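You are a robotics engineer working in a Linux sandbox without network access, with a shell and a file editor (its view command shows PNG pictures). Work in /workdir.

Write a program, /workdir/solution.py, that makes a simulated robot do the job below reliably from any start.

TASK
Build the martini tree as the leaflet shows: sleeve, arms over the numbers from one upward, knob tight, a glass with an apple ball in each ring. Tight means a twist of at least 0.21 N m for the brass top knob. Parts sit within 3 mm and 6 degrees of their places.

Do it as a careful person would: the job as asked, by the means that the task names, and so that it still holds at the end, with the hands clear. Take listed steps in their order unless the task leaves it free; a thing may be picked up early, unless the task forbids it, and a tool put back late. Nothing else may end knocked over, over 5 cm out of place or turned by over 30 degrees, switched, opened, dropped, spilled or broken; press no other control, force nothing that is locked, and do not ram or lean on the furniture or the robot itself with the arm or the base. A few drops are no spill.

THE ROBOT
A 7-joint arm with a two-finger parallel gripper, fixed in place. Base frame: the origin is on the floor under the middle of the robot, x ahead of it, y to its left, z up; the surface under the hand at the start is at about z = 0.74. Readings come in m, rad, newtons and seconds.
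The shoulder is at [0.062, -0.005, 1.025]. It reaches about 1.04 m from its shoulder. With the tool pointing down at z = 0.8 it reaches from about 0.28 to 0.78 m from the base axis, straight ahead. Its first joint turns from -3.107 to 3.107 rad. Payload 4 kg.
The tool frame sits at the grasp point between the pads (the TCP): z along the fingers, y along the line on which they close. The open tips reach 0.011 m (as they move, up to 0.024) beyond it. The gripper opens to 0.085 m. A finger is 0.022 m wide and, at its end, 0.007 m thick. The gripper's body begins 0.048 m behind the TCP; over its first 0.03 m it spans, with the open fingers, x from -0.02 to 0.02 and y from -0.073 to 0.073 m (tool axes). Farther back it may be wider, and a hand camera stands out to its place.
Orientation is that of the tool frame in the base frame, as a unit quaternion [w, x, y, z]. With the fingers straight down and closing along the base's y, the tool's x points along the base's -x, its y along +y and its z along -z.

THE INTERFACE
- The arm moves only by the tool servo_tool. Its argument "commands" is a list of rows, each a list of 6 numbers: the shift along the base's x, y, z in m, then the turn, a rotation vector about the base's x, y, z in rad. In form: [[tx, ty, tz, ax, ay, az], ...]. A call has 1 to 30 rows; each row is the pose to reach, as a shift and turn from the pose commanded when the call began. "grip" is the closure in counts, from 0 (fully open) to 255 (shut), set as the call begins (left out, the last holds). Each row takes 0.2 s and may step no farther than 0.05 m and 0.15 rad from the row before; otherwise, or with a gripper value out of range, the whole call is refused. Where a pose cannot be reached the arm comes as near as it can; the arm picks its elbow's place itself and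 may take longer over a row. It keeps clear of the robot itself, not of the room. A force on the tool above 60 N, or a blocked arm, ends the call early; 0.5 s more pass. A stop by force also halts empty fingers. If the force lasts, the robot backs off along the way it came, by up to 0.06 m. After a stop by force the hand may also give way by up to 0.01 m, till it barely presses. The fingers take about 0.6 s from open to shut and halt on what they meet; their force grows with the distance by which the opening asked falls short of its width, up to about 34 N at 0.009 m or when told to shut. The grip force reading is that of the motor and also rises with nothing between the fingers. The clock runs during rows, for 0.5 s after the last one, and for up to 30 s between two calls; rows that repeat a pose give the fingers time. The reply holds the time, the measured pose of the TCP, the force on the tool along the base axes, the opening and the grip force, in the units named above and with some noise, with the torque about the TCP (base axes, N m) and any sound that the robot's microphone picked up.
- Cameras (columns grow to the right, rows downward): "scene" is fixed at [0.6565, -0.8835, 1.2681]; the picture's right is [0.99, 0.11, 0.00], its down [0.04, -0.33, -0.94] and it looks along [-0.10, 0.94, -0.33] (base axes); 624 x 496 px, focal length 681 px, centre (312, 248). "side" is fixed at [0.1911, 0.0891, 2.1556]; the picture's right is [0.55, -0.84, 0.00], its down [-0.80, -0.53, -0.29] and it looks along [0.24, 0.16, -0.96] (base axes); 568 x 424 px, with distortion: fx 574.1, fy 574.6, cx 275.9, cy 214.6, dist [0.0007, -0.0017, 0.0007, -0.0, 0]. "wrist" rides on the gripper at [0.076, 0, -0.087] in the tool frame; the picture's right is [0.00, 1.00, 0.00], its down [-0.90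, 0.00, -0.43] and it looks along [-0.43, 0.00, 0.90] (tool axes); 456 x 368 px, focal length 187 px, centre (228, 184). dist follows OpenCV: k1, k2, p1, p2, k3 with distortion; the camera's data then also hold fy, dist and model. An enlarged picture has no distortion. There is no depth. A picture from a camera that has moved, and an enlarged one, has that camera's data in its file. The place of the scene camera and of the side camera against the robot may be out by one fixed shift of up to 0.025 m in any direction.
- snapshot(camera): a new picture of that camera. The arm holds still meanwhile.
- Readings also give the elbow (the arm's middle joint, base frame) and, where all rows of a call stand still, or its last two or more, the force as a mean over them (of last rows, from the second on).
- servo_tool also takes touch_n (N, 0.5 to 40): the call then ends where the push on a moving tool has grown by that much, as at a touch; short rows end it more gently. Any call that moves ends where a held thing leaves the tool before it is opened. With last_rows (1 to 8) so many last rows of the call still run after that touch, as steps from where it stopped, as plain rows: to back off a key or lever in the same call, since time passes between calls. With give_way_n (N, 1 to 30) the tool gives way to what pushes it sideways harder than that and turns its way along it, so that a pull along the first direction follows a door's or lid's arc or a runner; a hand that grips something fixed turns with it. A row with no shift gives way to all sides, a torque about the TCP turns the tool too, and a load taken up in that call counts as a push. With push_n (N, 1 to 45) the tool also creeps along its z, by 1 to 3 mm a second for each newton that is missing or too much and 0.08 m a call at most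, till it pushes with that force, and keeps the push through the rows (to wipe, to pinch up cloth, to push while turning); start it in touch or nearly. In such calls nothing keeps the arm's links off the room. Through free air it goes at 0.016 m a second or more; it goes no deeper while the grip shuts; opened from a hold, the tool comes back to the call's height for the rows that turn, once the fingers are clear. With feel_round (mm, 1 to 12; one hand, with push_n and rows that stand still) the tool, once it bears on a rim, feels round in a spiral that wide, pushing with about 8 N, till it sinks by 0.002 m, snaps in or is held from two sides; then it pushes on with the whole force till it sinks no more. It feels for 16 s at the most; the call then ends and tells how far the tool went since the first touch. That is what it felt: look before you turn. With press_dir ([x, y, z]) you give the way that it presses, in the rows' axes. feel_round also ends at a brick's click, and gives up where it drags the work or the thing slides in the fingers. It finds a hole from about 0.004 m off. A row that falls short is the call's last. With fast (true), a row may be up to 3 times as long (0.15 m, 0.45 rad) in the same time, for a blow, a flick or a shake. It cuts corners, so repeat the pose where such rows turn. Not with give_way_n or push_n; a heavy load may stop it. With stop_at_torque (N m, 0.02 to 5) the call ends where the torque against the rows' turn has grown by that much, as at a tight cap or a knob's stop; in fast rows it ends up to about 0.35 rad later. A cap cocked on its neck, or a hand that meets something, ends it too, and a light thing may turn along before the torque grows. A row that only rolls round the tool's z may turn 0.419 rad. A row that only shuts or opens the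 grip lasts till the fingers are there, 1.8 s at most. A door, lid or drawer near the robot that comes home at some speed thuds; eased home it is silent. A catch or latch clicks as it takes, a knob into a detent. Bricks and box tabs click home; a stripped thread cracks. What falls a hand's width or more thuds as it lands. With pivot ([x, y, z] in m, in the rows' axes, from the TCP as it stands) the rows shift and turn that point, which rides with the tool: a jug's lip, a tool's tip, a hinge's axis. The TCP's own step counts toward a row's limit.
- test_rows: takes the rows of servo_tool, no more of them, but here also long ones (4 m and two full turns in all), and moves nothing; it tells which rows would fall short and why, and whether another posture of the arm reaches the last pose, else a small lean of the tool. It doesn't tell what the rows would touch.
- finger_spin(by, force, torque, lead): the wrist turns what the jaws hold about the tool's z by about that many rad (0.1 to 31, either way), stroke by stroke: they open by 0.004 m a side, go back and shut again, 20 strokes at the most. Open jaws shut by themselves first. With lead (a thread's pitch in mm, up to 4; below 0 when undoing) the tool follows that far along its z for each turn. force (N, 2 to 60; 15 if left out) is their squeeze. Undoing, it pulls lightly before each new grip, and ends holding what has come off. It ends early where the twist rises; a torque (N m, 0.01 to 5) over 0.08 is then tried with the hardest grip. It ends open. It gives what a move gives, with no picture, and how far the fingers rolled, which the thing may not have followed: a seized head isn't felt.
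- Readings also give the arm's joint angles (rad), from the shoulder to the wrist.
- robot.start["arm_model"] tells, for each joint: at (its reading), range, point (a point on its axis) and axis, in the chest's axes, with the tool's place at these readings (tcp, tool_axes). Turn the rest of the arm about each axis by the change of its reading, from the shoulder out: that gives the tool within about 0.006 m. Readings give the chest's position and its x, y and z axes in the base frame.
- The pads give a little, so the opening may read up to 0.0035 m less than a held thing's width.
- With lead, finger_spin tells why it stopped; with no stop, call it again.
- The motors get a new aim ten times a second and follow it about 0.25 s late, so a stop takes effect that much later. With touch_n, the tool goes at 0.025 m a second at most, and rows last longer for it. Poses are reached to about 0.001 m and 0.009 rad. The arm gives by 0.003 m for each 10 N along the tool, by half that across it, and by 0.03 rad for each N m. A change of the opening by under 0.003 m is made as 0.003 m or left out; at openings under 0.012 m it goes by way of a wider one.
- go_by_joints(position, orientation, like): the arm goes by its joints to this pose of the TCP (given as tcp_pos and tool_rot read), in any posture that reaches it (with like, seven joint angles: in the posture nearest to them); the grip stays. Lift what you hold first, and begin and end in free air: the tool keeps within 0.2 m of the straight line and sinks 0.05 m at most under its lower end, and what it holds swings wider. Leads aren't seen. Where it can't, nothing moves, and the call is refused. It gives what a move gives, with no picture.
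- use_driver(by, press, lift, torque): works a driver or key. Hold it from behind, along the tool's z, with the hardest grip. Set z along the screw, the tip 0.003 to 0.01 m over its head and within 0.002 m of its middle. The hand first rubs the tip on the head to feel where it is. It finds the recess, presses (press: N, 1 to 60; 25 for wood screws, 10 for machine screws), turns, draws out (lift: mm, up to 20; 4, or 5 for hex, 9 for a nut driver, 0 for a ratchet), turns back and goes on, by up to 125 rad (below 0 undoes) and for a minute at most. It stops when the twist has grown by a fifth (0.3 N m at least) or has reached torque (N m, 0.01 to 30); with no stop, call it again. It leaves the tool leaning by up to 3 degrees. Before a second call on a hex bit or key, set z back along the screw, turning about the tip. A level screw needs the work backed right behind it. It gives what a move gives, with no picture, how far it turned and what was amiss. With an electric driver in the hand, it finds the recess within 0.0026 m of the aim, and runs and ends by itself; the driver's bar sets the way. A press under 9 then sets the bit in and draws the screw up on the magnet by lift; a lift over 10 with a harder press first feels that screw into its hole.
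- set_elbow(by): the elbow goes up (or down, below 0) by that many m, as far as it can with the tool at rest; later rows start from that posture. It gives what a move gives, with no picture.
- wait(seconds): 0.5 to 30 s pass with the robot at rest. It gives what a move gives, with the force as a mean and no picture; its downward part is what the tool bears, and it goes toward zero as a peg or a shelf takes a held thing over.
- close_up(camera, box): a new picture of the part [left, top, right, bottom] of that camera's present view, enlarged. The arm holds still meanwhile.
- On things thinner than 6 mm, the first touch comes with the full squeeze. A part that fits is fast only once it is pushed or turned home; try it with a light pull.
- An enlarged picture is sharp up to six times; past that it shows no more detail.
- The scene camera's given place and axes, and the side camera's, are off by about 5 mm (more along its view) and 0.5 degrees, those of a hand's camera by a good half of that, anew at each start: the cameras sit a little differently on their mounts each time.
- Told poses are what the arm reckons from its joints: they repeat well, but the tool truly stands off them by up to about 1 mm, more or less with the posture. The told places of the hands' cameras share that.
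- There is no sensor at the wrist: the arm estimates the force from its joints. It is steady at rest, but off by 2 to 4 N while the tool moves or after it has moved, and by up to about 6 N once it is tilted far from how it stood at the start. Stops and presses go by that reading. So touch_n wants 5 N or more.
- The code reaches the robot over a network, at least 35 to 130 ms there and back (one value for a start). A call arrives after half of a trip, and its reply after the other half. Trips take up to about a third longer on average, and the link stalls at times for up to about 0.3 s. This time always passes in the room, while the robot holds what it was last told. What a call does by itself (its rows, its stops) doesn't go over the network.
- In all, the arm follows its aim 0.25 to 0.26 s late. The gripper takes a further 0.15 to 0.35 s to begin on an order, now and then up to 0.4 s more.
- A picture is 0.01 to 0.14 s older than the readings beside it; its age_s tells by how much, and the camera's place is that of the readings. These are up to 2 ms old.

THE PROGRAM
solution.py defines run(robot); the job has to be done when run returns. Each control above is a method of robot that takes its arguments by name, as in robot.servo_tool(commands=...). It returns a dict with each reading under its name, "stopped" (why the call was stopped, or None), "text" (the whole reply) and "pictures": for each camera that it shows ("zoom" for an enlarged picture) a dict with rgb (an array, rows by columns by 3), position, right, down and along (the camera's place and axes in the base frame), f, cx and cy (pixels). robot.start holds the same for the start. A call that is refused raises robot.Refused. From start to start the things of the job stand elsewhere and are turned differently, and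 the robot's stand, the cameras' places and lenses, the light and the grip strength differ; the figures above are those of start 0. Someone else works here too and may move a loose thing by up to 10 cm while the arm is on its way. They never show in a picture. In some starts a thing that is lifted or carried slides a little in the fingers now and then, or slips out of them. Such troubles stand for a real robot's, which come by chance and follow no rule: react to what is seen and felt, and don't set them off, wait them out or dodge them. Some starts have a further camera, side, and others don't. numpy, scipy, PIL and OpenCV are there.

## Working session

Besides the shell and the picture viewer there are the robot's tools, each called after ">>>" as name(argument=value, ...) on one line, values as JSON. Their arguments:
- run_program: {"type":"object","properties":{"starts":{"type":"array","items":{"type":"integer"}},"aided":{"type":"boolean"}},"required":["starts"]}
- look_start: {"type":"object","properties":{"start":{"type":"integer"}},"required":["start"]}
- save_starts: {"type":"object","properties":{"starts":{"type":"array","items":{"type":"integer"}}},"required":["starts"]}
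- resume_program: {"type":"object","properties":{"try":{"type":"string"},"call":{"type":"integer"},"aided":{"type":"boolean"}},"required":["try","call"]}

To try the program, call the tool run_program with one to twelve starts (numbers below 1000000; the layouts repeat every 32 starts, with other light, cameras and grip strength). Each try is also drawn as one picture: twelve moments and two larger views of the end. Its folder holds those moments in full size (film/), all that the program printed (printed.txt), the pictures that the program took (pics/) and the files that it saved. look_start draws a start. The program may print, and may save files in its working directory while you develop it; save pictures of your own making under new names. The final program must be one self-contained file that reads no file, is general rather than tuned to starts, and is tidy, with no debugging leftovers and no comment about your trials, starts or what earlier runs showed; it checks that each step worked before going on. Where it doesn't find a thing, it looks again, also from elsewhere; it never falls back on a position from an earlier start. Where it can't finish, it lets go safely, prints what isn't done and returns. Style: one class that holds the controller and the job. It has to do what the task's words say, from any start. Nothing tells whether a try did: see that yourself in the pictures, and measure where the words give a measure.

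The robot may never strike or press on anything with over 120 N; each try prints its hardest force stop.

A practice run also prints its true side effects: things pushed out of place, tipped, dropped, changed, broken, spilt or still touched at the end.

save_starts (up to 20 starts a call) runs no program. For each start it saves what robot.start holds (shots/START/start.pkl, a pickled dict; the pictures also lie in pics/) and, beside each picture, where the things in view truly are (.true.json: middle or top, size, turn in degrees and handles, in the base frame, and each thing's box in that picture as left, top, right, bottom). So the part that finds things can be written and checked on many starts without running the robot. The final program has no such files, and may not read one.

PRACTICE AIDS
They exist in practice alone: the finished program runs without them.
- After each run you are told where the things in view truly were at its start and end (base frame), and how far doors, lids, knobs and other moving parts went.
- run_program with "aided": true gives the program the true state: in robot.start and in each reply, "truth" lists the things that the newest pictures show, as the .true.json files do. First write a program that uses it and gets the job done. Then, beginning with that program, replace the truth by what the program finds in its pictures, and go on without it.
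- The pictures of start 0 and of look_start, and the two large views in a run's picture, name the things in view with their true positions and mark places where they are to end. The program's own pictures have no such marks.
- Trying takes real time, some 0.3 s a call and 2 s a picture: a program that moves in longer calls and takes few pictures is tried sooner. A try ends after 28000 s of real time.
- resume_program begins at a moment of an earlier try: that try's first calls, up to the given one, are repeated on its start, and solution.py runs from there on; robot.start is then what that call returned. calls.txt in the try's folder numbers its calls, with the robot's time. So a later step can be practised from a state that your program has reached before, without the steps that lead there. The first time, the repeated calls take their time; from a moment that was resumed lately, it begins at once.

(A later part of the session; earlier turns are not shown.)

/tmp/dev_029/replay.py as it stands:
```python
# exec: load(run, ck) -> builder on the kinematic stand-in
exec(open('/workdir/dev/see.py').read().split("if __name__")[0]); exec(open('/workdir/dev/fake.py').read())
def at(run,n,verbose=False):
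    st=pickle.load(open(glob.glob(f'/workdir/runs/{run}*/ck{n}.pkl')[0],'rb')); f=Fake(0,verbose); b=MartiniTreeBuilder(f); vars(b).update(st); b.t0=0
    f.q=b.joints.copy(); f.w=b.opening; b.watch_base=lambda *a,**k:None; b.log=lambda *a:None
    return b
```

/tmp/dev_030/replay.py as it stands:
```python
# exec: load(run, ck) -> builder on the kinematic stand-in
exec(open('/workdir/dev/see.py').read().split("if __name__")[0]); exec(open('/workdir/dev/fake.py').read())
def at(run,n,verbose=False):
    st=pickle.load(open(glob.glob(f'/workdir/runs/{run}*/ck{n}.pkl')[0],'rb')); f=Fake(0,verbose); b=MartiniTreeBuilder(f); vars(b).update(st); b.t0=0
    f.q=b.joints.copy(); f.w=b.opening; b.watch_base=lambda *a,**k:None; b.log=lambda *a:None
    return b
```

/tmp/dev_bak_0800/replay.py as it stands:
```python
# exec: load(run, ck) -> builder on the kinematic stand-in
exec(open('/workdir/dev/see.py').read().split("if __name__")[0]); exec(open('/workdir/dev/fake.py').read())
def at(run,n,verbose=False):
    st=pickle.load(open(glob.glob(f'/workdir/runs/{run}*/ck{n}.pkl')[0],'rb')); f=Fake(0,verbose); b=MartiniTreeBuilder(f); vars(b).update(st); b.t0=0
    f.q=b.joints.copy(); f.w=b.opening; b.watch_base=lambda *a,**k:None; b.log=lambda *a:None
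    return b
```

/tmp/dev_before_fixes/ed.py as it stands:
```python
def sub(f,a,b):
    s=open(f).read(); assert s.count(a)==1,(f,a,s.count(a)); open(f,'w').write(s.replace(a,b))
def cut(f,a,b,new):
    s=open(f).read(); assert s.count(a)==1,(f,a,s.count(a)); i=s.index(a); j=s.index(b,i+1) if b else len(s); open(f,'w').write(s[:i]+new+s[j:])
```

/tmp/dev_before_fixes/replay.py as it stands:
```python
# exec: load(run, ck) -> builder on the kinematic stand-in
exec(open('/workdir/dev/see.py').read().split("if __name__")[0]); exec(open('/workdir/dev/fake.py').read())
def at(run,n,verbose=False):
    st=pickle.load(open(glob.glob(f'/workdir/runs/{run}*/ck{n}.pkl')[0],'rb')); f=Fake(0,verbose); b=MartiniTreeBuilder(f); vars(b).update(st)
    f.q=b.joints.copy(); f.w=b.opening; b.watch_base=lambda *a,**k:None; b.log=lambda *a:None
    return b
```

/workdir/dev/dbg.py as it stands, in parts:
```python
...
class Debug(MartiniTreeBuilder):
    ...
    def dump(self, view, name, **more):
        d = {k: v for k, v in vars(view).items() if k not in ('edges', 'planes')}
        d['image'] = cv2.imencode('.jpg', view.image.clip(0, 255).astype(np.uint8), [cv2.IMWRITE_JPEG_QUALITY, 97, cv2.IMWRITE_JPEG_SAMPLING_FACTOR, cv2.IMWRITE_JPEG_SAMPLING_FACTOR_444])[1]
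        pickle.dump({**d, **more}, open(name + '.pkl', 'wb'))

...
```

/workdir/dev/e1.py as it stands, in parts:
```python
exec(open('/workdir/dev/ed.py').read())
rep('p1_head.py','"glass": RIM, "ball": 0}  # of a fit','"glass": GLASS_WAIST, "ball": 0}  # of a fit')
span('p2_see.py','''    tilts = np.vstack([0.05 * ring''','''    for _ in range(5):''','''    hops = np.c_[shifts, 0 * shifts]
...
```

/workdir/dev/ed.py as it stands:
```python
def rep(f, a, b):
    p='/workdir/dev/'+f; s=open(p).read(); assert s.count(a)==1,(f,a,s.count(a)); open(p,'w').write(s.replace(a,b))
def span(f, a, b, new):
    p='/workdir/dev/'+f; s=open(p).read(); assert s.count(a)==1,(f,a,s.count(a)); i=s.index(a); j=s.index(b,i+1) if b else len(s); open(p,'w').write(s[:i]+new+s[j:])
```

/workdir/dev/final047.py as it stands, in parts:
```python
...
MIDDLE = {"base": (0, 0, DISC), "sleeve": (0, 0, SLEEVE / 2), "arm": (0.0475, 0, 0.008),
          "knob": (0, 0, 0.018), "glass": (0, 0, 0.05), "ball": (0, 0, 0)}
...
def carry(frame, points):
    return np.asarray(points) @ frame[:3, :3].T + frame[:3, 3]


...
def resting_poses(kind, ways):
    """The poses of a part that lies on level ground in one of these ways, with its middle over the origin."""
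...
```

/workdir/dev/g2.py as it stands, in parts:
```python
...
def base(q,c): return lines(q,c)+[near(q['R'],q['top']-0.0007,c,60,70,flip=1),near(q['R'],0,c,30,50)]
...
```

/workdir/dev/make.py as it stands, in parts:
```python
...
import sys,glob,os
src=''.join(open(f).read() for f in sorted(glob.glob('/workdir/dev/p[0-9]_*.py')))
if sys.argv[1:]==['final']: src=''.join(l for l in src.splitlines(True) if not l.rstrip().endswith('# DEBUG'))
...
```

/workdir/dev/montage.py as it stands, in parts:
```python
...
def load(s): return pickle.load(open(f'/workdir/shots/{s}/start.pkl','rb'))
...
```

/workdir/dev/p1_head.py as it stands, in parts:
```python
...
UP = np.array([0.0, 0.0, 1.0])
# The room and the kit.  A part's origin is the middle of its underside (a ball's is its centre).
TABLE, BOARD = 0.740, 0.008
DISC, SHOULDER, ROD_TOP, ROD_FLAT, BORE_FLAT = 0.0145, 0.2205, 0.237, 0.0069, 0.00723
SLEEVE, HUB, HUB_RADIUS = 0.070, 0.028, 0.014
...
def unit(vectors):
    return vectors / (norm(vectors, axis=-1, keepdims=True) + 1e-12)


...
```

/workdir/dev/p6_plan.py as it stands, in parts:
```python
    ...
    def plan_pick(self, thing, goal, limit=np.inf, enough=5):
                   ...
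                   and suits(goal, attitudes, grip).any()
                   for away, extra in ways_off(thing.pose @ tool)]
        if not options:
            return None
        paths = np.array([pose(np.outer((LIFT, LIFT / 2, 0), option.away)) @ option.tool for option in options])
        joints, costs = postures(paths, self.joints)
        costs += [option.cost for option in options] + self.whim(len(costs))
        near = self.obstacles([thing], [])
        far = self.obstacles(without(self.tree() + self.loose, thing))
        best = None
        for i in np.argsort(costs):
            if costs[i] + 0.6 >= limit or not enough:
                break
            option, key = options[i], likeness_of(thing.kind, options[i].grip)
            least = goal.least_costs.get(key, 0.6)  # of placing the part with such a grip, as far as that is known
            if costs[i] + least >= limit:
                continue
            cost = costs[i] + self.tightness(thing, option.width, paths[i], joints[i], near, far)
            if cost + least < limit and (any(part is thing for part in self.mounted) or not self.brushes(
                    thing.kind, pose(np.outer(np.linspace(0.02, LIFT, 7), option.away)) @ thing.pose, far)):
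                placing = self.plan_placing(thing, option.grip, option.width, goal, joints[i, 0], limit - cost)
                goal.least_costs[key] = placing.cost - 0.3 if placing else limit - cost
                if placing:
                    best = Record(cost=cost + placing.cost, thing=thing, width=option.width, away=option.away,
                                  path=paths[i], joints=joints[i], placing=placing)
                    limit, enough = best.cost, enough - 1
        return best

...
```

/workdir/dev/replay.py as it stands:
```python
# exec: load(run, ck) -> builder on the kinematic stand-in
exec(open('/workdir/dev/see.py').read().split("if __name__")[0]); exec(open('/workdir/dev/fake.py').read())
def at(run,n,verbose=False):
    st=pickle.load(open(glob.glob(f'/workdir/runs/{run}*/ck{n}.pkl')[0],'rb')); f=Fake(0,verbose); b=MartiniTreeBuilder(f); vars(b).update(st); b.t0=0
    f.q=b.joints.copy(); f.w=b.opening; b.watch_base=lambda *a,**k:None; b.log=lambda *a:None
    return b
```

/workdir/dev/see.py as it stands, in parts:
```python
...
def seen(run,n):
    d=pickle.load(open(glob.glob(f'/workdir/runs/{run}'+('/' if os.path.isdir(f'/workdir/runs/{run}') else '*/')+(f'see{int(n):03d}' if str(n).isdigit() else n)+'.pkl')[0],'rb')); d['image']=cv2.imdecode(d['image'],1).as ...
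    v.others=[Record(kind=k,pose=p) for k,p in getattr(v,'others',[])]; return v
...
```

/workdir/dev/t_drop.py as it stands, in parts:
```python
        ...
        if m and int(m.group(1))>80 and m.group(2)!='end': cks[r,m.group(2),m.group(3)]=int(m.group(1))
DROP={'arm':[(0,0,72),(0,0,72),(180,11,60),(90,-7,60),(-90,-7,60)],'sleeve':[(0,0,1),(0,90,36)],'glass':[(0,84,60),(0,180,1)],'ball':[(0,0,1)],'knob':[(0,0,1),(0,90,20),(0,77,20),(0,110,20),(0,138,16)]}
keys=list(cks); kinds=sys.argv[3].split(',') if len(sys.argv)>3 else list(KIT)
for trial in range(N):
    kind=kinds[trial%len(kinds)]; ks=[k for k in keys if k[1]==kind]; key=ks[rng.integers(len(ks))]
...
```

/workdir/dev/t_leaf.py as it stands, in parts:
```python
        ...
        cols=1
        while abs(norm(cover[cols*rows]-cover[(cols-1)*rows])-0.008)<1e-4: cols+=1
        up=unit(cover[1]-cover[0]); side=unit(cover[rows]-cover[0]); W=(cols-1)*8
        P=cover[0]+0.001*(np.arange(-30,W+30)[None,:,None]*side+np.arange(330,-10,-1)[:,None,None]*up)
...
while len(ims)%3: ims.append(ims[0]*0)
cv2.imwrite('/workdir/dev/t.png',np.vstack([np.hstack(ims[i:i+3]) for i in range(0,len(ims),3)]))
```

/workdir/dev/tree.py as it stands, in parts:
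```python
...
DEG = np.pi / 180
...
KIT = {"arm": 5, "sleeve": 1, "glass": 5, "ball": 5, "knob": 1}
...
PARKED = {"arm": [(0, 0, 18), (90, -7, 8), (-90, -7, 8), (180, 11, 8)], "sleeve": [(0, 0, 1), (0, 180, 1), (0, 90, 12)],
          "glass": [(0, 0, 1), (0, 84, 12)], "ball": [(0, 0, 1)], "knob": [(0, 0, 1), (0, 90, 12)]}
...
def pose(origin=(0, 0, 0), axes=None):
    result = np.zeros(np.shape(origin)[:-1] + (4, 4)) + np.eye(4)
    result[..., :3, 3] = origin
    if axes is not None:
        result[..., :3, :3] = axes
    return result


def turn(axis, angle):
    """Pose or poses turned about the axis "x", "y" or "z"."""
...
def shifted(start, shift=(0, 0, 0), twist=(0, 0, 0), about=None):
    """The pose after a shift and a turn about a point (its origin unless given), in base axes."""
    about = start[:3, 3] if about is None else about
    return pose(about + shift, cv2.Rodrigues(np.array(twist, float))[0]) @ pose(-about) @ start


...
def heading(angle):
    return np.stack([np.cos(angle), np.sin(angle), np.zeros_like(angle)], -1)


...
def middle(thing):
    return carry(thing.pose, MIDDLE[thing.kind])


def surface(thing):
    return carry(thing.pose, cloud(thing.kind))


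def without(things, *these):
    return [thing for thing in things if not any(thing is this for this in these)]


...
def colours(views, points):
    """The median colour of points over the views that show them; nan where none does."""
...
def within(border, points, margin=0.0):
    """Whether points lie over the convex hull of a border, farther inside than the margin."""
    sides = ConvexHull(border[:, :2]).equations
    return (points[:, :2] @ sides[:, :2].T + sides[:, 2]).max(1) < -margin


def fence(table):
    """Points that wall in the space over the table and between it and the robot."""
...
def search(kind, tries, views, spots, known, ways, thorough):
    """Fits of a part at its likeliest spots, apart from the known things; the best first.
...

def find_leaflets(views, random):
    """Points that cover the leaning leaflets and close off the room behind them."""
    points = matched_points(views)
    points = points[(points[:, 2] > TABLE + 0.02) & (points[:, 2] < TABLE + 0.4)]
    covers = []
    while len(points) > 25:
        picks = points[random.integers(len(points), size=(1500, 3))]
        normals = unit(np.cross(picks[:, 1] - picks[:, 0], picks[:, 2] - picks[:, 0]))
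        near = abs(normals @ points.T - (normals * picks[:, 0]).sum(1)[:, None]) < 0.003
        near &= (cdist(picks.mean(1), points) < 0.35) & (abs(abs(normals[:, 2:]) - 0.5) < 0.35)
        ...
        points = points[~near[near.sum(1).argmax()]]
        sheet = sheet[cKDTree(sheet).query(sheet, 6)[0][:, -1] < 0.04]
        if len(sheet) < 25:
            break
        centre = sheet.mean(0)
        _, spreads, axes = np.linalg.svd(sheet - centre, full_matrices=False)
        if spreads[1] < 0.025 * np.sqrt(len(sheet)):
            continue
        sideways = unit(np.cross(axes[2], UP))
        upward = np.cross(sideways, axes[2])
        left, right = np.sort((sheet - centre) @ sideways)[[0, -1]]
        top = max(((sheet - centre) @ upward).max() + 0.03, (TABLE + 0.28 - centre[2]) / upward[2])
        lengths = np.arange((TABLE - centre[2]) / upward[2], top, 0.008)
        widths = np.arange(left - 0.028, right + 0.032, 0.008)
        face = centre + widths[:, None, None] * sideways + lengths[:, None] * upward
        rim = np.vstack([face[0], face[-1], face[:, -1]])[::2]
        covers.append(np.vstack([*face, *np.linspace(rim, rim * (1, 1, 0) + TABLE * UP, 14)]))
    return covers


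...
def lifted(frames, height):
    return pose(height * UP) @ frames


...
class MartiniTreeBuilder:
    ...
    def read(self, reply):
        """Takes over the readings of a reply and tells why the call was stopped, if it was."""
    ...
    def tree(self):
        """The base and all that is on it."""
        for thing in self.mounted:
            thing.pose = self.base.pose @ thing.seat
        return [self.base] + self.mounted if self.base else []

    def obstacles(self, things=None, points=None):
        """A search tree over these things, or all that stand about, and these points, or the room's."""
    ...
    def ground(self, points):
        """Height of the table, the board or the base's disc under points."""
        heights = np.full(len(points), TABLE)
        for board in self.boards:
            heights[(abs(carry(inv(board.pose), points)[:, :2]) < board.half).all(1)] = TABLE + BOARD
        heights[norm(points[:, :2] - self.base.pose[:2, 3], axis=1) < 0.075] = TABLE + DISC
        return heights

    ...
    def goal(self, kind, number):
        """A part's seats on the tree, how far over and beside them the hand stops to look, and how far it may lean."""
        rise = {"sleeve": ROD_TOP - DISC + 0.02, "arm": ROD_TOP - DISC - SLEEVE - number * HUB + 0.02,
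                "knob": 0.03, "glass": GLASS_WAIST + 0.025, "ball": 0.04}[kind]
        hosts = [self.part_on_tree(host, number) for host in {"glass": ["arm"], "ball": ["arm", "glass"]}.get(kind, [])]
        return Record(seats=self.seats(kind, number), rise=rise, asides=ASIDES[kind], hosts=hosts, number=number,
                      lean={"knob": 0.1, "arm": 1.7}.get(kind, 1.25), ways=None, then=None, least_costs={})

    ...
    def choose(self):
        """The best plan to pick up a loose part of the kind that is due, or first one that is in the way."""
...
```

View /workdir/dev/t.png

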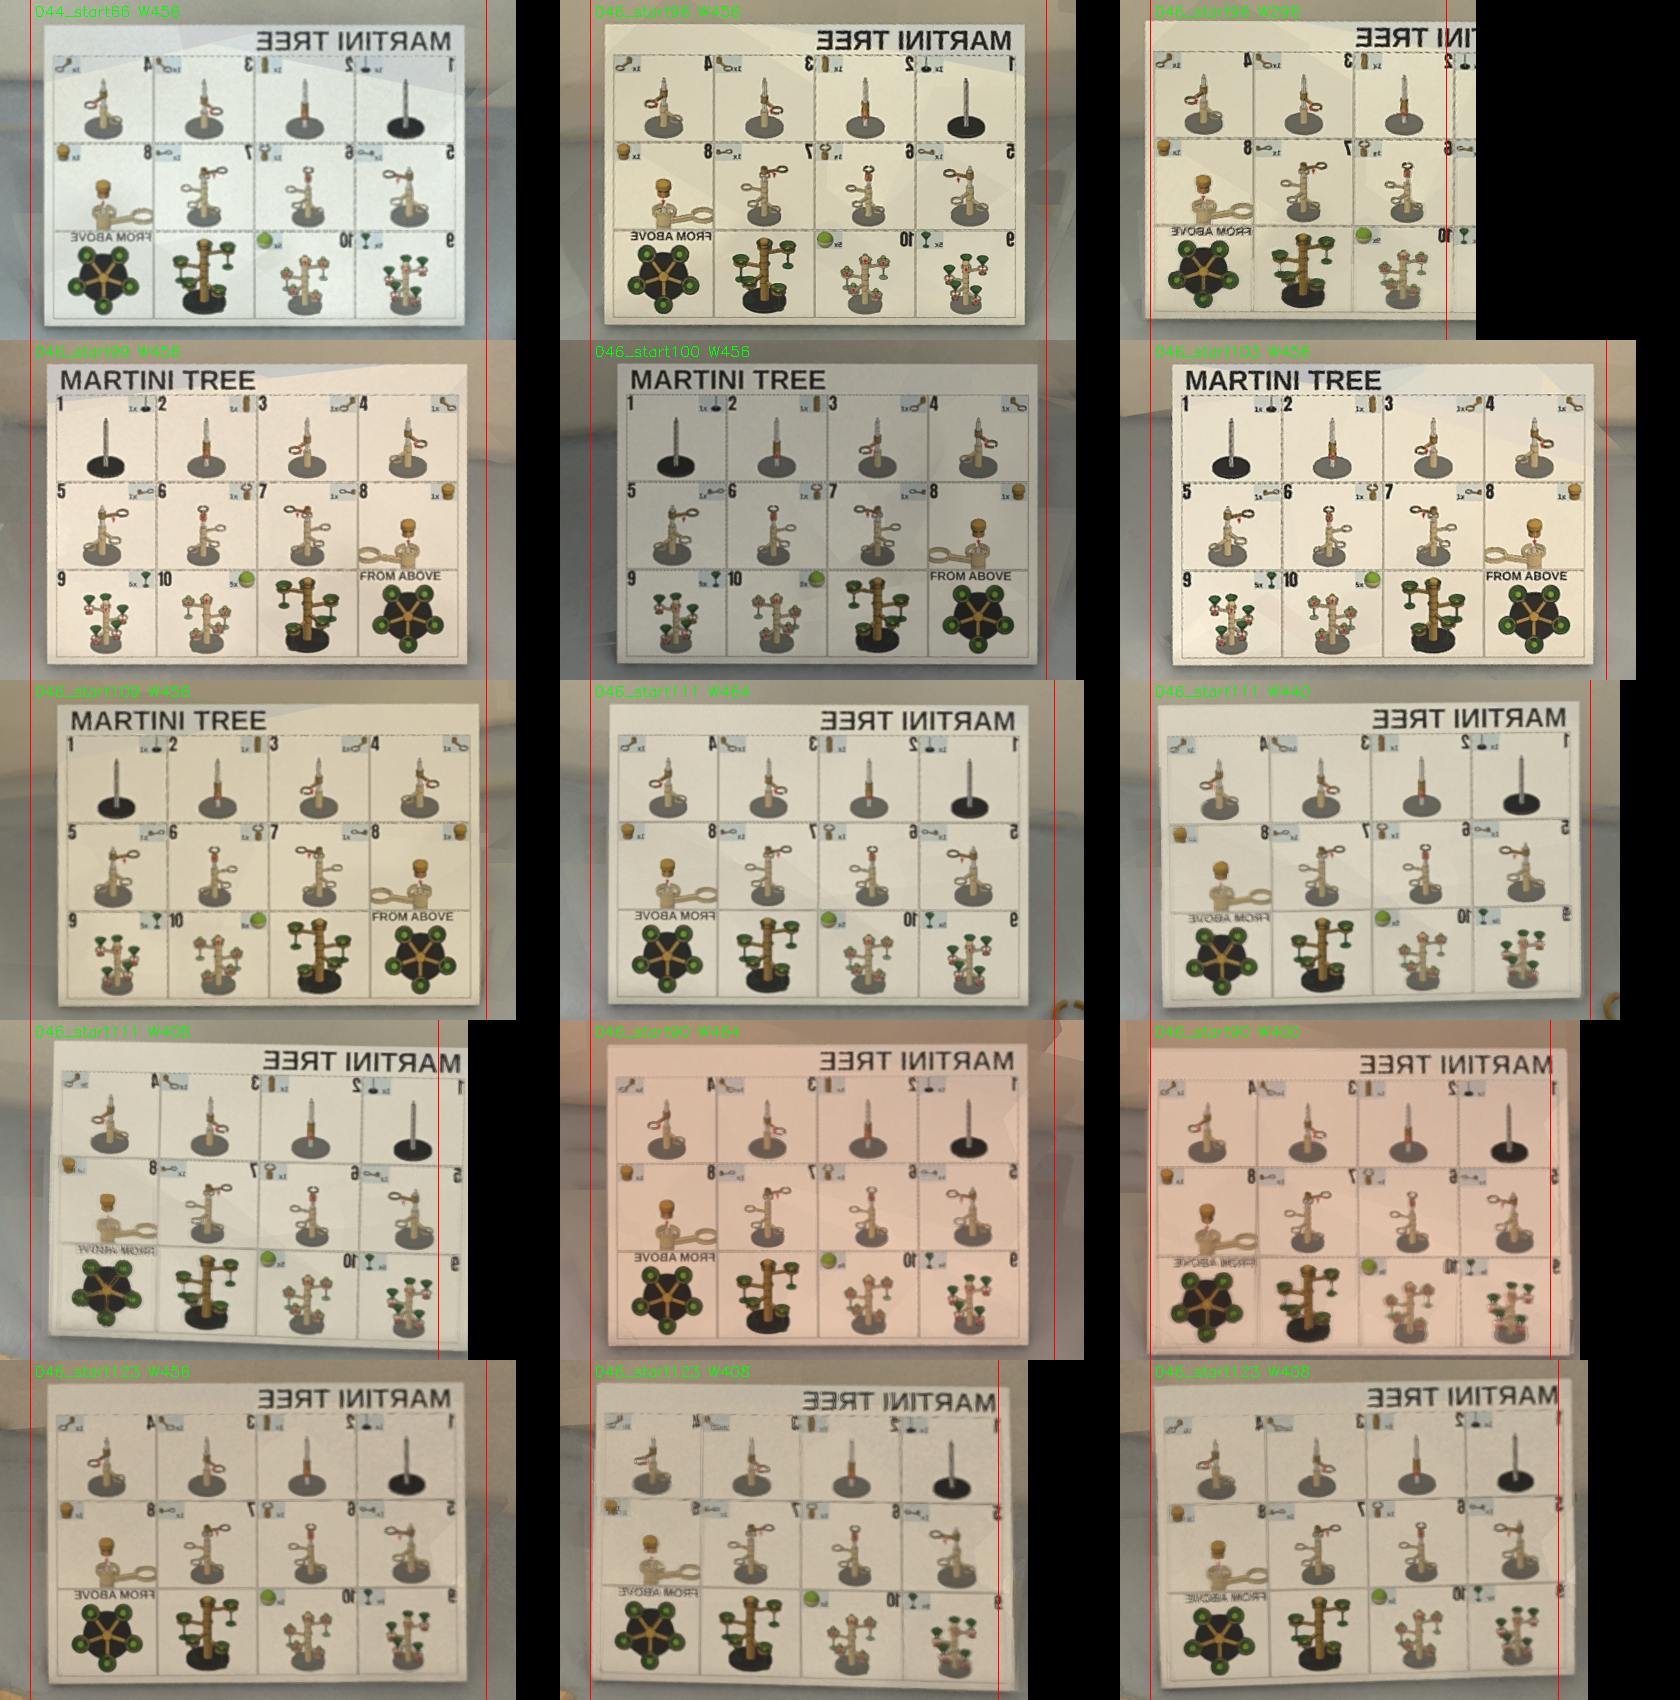

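```bash
cd /workdir; export OMP_NUM_THREADS=1; head -12 dev/see.py; cat > /tmp/e40.py <<'E'
exec(open('/workdir/dev/ed.py').read())
rep('p1_head.py','''TABLE, BOARD = 0.740, 0.008
''','''TABLE, BOARD, LEAFLET_WIDTH = 0.740, 0.008, 0.420
''')
import glob
F=[f.split('/')[-1] for f in glob.glob('/workdir/dev/p[0-9]_*.py') if 'def find_leaflets' in open(f).read()][0]
rep(F,'''def find_leaflets(views, random):
''','''def paper_sides(views, printed, sideways):
    """How far a leaflet reaches to its two sides: past its printed points, to where the light paper ends."""
    offsets = printed @ sideways
    across = np.arange(-0.44, 0.44, 0.001) + offsets.mean()
    rows = (printed - np.outer(offsets, sideways))[::len(printed) // 25, None]
    light = np.nan_to_num(colours(views, rows + across[:, None] * sideways).mean(2))
    rise, span = gaussian_filter1d(np.median(light, 0), 2, order=1), round(1000 * LEAFLET_WIDTH)
    lefts = across[:-span]
    off_the_paper = np.maximum(lefts - offsets.min(), offsets.max() - lefts - LEAFLET_WIDTH).clip(0)
    left = lefts[(rise[:-span] - rise[span:] - 1000 * off_the_paper).argmax()]
    return min(left, offsets.min()), max(left + LEAFLET_WIDTH, offsets.max())


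def find_leaflets(views, random):
''')
rep(F,'''        sideways = unit(np.cross(axes[2], UP))
        upward = np.cross(sideways, axes[2])
        left, right = np.sort((sheet - centre) @ sideways)[[0, -1]]
''','''        points = points[abs((points - centre) @ axes[2]) > 0.03]
        sideways = unit(np.cross(axes[2], UP))
        upward = np.cross(sideways, axes[2])
        left, right = paper_sides(views, sheet, sideways) - centre @ sideways
''')
rep(F,'''        widths = np.arange(left - 0.028, right + 0.032, 0.008)
''','''        widths = np.linspace(left - 0.005, right + 0.005, 55)
''')
E
python /tmp/e40.py; sed -i 's/abs(norm(cover\[cols\*rows\]-cover\[(cols-1)\*rows\])-0.008)<1e-4/cols<55/; s/W=(cols-1)\*8/W=int(round(1000*norm(cover[54*rows]-cover[0])))/' dev/t_leaf.py
sed -i 's/^while len(ims)%3.*/ims=[cv2.resize(i[:,:500],None,fx=.7,fy=.7,interpolation=cv2.INTER_AREA) for i in ims]\nwhile len(ims)%6: ims.append(ims[0]*0)/; s/ims\[i:i+3\]) for i in range(0,len(ims),3)/ims[i:i+6]) for i in range(0,len(ims),6)/' dev/t_leaf.py
time python dev/t_leaf.py $(cd runs; ls -d 044_* 045_* 046_*) | tr '\n' ';'
```

```text
#!/usr/bin/env python3
# see.py RUN n n n ... : montage of measure overlays (red: fitted)
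exec(open('/workdir/dev/lib.py').read())
import pickle
def seen(run,n):
    d=pickle.load(open(glob.glob(f'/workdir/runs/{run}'+('/' if os.path.isdir(f'/workdir/runs/{run}') else '*/')+(f'see{int(n):03d}' if str(n).isdigit() else n)+'.pkl')[0],'rb')); d['image']=cv2.imdecode(d['image'],1).astype(np.float32); v=Record(**d); v.edges,v.noise=edge_field(v.image); v.image=v.image.astype(np.uint8); v.planes=None
    v.others=[Record(kind=k,pose=p) for k,p in getattr(v,'others',[])]; return v
def overlay(v,frame=None,scale=1.0,kind=None,label=''):
    im=cv2.resize(bgr(v),None,fx=scale,fy=scale,interpolation=cv2.INTER_CUBIC); frame=v.after if frame is None else frame
    e=visible_outline(v,kind or v.kind,frame,v.others)
    for u in project(v,carry(frame,e[:,:3])): cv2.circle(im,(int(((u[0]+.5)*scale-.5)*8),int(((u[1]+.5)*scale-.5)*8)),8,(0,0,255),-1,cv2.LINE_AA,3)
    cv2.putText(im,label,(4,16),0,0.5,(255,0,0),1); return im
044_start48 1 430 60.0;044_start51 1 430 59.9;044_start62 1 430 59.9;044_start65 1 430 60.0;044_start66 1 430 60.0;044_start69 1 430 60.0;044_start70 1 430 60.1;044_start72 1 430 60.1;044_start73 1 430 60.0;044_start74 1 430 60.1;045_start75 1 430 60.0;045_start76 1 434 59.9;045_start78 1 430 60.1;045_start81 1 430 60.3;045_start82 1 430 60.1;045_start84 1 430 60.0;045_start85 1 430 60.1;045_start86 1 430 60.0;045_start87 1 430 59.9;045_start89 1 440 60.0;046_start100 1 430 59.9;046_start103 1 430 59.8;046_start109 1 431 60.1;046_start111 1 430 60.2;046_start123 1 430 60.5;046_start90 1 430 59.9;046_start92 1 430 60.0;046_start93 1 430 59.9;046_start96 1 430 60.2;046_start99 1 430 59.9;
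real	1m45.985s
user	2m6.673s
sys	0m2.376s
```

View /workdir/dev/t.png

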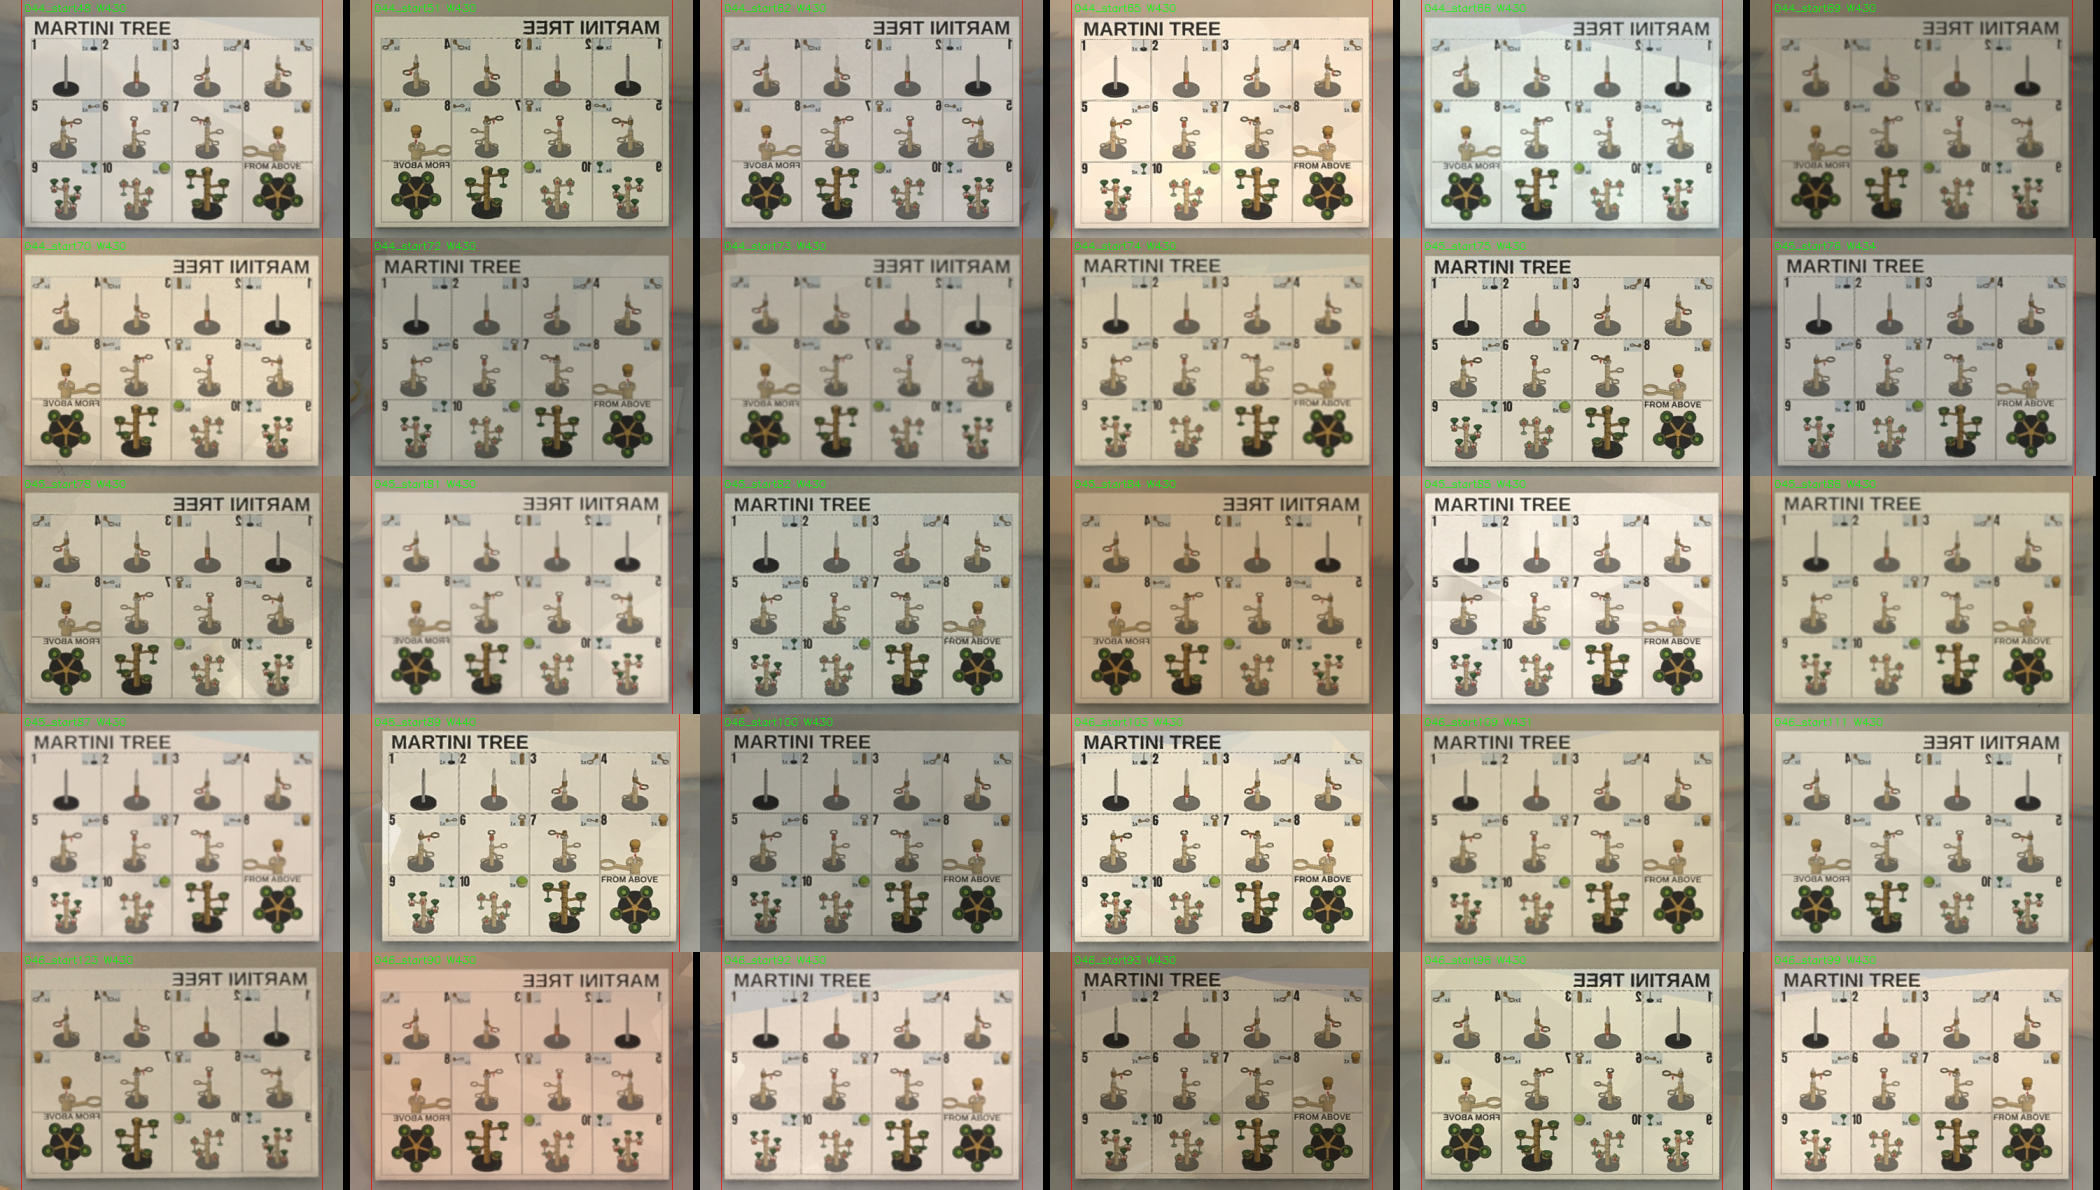

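```bash
cd /workdir; export OMP_NUM_THREADS=1; cat dev/lib.py | head -20; cat > /tmp/e41.py <<'E'
exec(open('/workdir/dev/ed.py').read())
import glob
F=[f.split('/')[-1] for f in glob.glob('/workdir/dev/p[0-9]_*.py') if 'def find_leaflets' in open(f).read()][0]
rep(F,'''    off_the_paper = np.maximum(lefts - offsets.min(), offsets.max() - lefts - LEAFLET_WIDTH).clip(0)
    left = lefts[(rise[:-span] - rise[span:] - 1000 * off_the_paper).argmax()]
''','''    off_the_paper = np.maximum(lefts - offsets.min(), offsets.max() - lefts - LEAFLET_WIDTH).clip(0.015)
    left = lefts[(rise[:-span] - rise[span:] - 1000 * off_the_paper).argmax()]
''')
rep('p6_plan.py','''        far = self.obstacles(without(self.tree() + self.loose, thing))
        best = None
''','''        others = without(self.tree() + self.loose, thing)
        far, in_the_way = self.obstacles(others), self.obstacles(others, [])
        best = None
''')
rep('p6_plan.py','''option.away)) @ thing.pose, far)):''','''option.away)) @ thing.pose, in_the_way)):''')
E
python /tmp/e41.py
cat > dev/t_cover.py <<'E'
# caches the new leaflet cover of each debug run
exec(open('/workdir/dev/replay.py').read())
out={}
for d in sorted(glob.glob('/workdir/runs/04[456]_*')):
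    run=d.split('/')[-1]; L=open(d+'/log.txt').read().splitlines()
    n=next(int(l.split()[0]) for l in L if ' STOCK ' in l)
    views=[seen(run,os.path.basename(f)[:-4]) for f in sorted(glob.glob(d+f'/surv{n}_*.pkl'))]
    out[run]=find_leaflets(views,np.random.default_rng(0))
pickle.dump(out,open('/workdir/dev/covers.pkl','wb'))
E
python dev/t_cover.py
```

```text
# exec this: loads the program pieces and the dataset helpers
import sys,time,glob,os
sys.path.insert(0,'/workdir/dev')
def source(): return ''.join(open(f).read() for f in sorted(glob.glob('/workdir/dev/p[0-9]_*.py')))
open('/workdir/dev/tree.py','w').write(source())
exec(compile(source(),'/workdir/dev/tree.py','exec'))
import data; from data import STARTS,bgr; from mont import mont; from truths import things as true_things
np.set_printoptions(precision=3,suppress=True,linewidth=170)
def load(s,name,err=np.eye(4)):
    v=data.load(s,name)
    if name[:4] in('surv','over'):
        im=v.image; H,W=368,456
        for r in range(2):
            for c in range(im.shape[1]//W):
                t=im[r*H:(r+1)*H,c*W:(c+1)*W]
                if c: t*=np.median((im[r*H:(r+1)*H,c*W-1]+1)/(t[:,0]+1))
                elif r: t*=np.median((im[r*H-1,c*W:(c+1)*W]+1)/(t[0]+1))
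    v.edges,v.noise=edge_field(v.image); v.planes=None; v.camera=v.told@err
    return v
def true_pose(t):
```

```bash
cd /workdir; export OMP_NUM_THREADS=1; cat > dev/t_move.py <<'E'
# t_move.py SEED N [kinds] : a part that is due is moved by 4-10 cm (or dropped with DROP=1); can it still be taken to the tree?
exec(open('/workdir/dev/replay.py').read())
import re
COV=pickle.load(open('/workdir/dev/covers.pkl','rb'))
cks={}
for r in COV:
    for l in open(f'/workdir/runs/{r}/log.txt'):
        m=re.search(r'CHECKPOINT ck(\d+) STEP (\w+) (\d) +real',l)
        if m and int(m.group(1))>80 and m.group(2)!='end': cks[r,m.group(2),m.group(3)]=int(m.group(1))
def setup(run,n,new=True):
    b=at(run,n); b.setbacks=0
    if new: b.fixtures=np.vstack(COV[run]+[fence(b.table)])
    return b
def chain_of(b,thing):
    chain=[]; pose0=[(t,t.pose.copy()) for t in b.loose]; b.setbacks=0
    for hop in range(5):
        try: p=b.choose()
        except Mishap as e: chain.append('NONE'); break
        if p.placing.goal.ways is not PARKED: chain.append(f'tree{p.cost:.0f}'+'(turn)'*bool(p.placing.goal.ways)); break
        chain.append(f"{p.thing.kind}{'' if p.thing is thing else '*'}{p.cost:.0f}"); p.thing.pose=b.base.pose@p.placing.seat
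    for t,q in pose0: t.pose=q
    return chain
def from_leaflet(run,thing):
    c=COV[run][0]; rows=int(np.argmax(norm(np.diff(c,axis=0),axis=1)>0.009))+1
    up=unit(c[1]-c[0]); side=unit(c[rows]-c[0]); n=np.cross(side,up); n*=np.sign(n[2])
    s=surface(thing)-c[0]; u=s@side; return np.maximum(np.maximum(0.005-u,u-0.425),s@n).min()
if __name__=='__main__' and len(sys.argv)>2 and sys.argv[1].isdigit():
  rng=np.random.default_rng(int(sys.argv[1])); N=int(sys.argv[2])
  keys=list(cks); kinds=sys.argv[3].split(',') if len(sys.argv)>3 else list(KIT)
  for trial in range(N):
    kind=kinds[trial%len(kinds)]; ks=[k for k in keys if k[1]==kind]; key=ks[rng.integers(len(ks))]
    b=setup(key[0],cks[key])
    mine=[t for t in b.loose if t.kind==kind]
    if b.held or b.in_doubt or not mine: continue
    thing=mine[rng.integers(len(mine))]; b.loose=[t for t in b.loose if t.kind!=kind]+[thing]; p0=thing.pose.copy()
    for _ in range(200):
        thing.pose=p0; thing.pose=shifted(p0,rng.uniform(.04,.1)*heading(rng.uniform(0,7)),rng.uniform(-.4,.4)*UP,middle(thing))
        if kind=='arm' and thing.pose[2,2]>0.9: thing.pose=pose(thing.pose[:3,3])@turn('z',np.arctan2(thing.pose[1,0],thing.pose[0,0]))
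        s=surface(thing); g=b.ground(s)
        if np.ptp(g)>0: continue
        thing.pose=lifted(thing.pose,(g-s[:,2]).max())
        if b.obstacles([o for o in b.tree()+b.loose if o is not thing],[]).query(surface(thing))[0].min()>0.004 and within(b.table,surface(thing),0.01).all() and from_leaflet(key[0],thing)>0.004: break
    else: continue
    t=time.process_time(); start=f"{key} at {middle(thing).round(2)} r{norm(middle(thing)[:2]):.2f} dbase {norm((middle(thing)-b.base.pose[:3,3])[:2]):.2f} dleaf {from_leaflet(key[0],thing):.3f} up{thing.pose[2,:3].round(1)}"
    chain=chain_of(b,thing); ok=chain[-1].startswith('tree'); old=''
    if not ok: pickle.dump((key[0],cks[key],kind,thing.pose),open(f'/tmp/move_{sys.argv[1]}_{trial}.pkl','wb'))
    if from_leaflet(key[0],thing)<0.06:
        b.fixtures=at(key[0],cks[key]).fixtures; old='OLD '+str(chain_of(b,thing))
    print('ok  ' if ok else f'FAIL{trial}',start,chain,old,f'{time.process_time()-t:.0f}s',flush=True)
E
cat > /tmp/t98.py <<'E'
__name__='x'
exec(open('/workdir/dev/t_move.py').read())
for new in (False,True):
  for d in (0,0.003,0.006):
    b=setup('044_start66',297,new); thing=[t for t in b.loose if t.kind=='arm'][0]
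    thing.pose=pose(np.array([0.457-0.0015,0.643,0.74])+(d-0.0475)*heading(128*DEG))@turn('z',128*DEG)
    print(new,d,round(from_leaflet('044_start66',thing),4),chain_of(b,thing),flush=True)
E
python /tmp/t98.py; (timeout 500 python dev/t_move.py 1 400 > /tmp/mv1.txt 2>&1 &) ; timeout 480 python dev/t_move.py 2 400 > /tmp/mv2.txt 2>&1; cat /tmp/mv[12].txt | wc -l; grep -h -E "FAIL|NONE|Error" /tmp/mv[12].txt
```

```text
False 0 0.014 ['NONE']
False 0.003 0.017 ['NONE']
False 0.006 0.0199 ['NONE']
True 0 0.014 ['NONE']
True 0.003 0.017 ['tree5']
True 0.006 0.0199 ['tree4']
747
ok   ('045_start81', 'arm', '2') at [0.45 0.62 0.75] r0.77 dbase 0.39 dleaf 0.020 up[0. 0. 1.] ['tree5'] OLD ['NONE'] 5s
FAIL120 ('044_start65', 'arm', '2') at [0.73 0.15 0.75] r0.75 dbase 0.39 dleaf 0.009 up[0. 0. 1.] ['NONE'] OLD ['NONE'] 11s
ok   ('044_start72', 'glass', '0') at [0.85 0.35 0.79] r0.92 dbase 0.36 dleaf 0.018 up[0. 0. 1.] ['glass9', 'tree1'] OLD ['NONE'] 5s
FAIL210 ('045_start76', 'arm', '3') at [0.48 0.72 0.75] r0.86 dbase 0.34 dleaf 0.005 up[0. 0. 1.] ['NONE'] OLD ['NONE'] 6s
```

```bash
cd /workdir; export OMP_NUM_THREADS=1; cmp solution.py dev/final047.py && echo "solution.py = tested final"
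python - <<'E'
s=open('/workdir/dev/t_move.py').read()
s=s.replace('''        s=surface(thing); g=b.ground(s)
''','''        if os.environ.get('DROP'):
            src=carry(p0,MIDDLE[kind]); p=src+(b.base.pose[:3,3]-src)*rng.uniform(0,1)+rng.normal(0,0.08,3); p[2]=0
            rests=resting_poses(kind,DROP[kind]); thing.pose=pose(p)@rests[rng.integers(len(rests))]
        s=surface(thing); g=b.ground(s)
''').replace("cks={}\n","""DROP={'arm':[(0,0,72),(0,0,72),(180,11,60),(90,-7,60),(-90,-7,60)],'sleeve':[(0,0,1),(0,90,36)],'glass':[(0,84,60),(0,180,1)],'ball':[(0,0,1)],'knob':[(0,0,1),(0,90,20),(0,77,20),(0,110,20),(0,138,16)]}
cks={}
""").replace("if from_leaflet(key[0],thing)<0.06:","if from_leaflet(key[0],thing)<0.06 and not os.environ.get('DROP'):")
open('/workdir/dev/t_move.py','w').write(s)
E
(DROP=1 timeout 540 python dev/t_move.py 11 400 > /tmp/dr1.txt 2>&1 &) ; DROP=1 timeout 540 python dev/t_move.py 12 400 > /tmp/dr2.txt 2>&1; cat /tmp/dr[12].txt | wc -l; grep -h -E "FAIL|NONE|Error" /tmp/dr[12].txt
```

```text
solution.py = tested final
238
FAIL0 ('044_start66', 'arm', '0') at [0.23 0.42 0.77] r0.48 dbase 0.30 dleaf 0.200 up[0.1 1.  0. ] ['arm7', 'arm7', 'arm7', 'arm8', 'arm5']  25s
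FAIL37 ('044_start62', 'glass', '2') at [ 0.66 -0.71  0.76] r0.97 dbase 0.54 dleaf 0.214 up[-1.   0.   0.1] ['NONE']  0s
FAIL72 ('046_start93', 'glass', '1') at [0.96 0.19 0.76] r0.97 dbase 0.38 dleaf 0.116 up[-1.   0.   0.1] ['NONE']  0s
FAIL75 ('045_start86', 'arm', '1') at [0.19 0.64 0.77] r0.67 dbase 0.25 dleaf 0.139 up[0.1 1.  0. ] ['arm6', 'arm6', 'arm6', 'arm8', 'arm7']  49s
FAIL82 ('045_start87', 'glass', '2') at [0.9  0.18 0.77] r0.92 dbase 0.42 dleaf 0.101 up[-0.  0. -1.] ['NONE']  1s
FAIL85 ('046_start123', 'arm', '3') at [0.31 0.43 0.77] r0.53 dbase 0.32 dleaf 0.234 up[0.1 1.  0. ] ['arm6', 'arm7', 'arm8', 'arm8', 'arm8']  29s
FAIL92 ('045_start82', 'glass', '4') at [0.33 0.3  0.77] r0.44 dbase 0.13 dleaf 0.235 up[-0.  0. -1.] ['NONE']  3s
```

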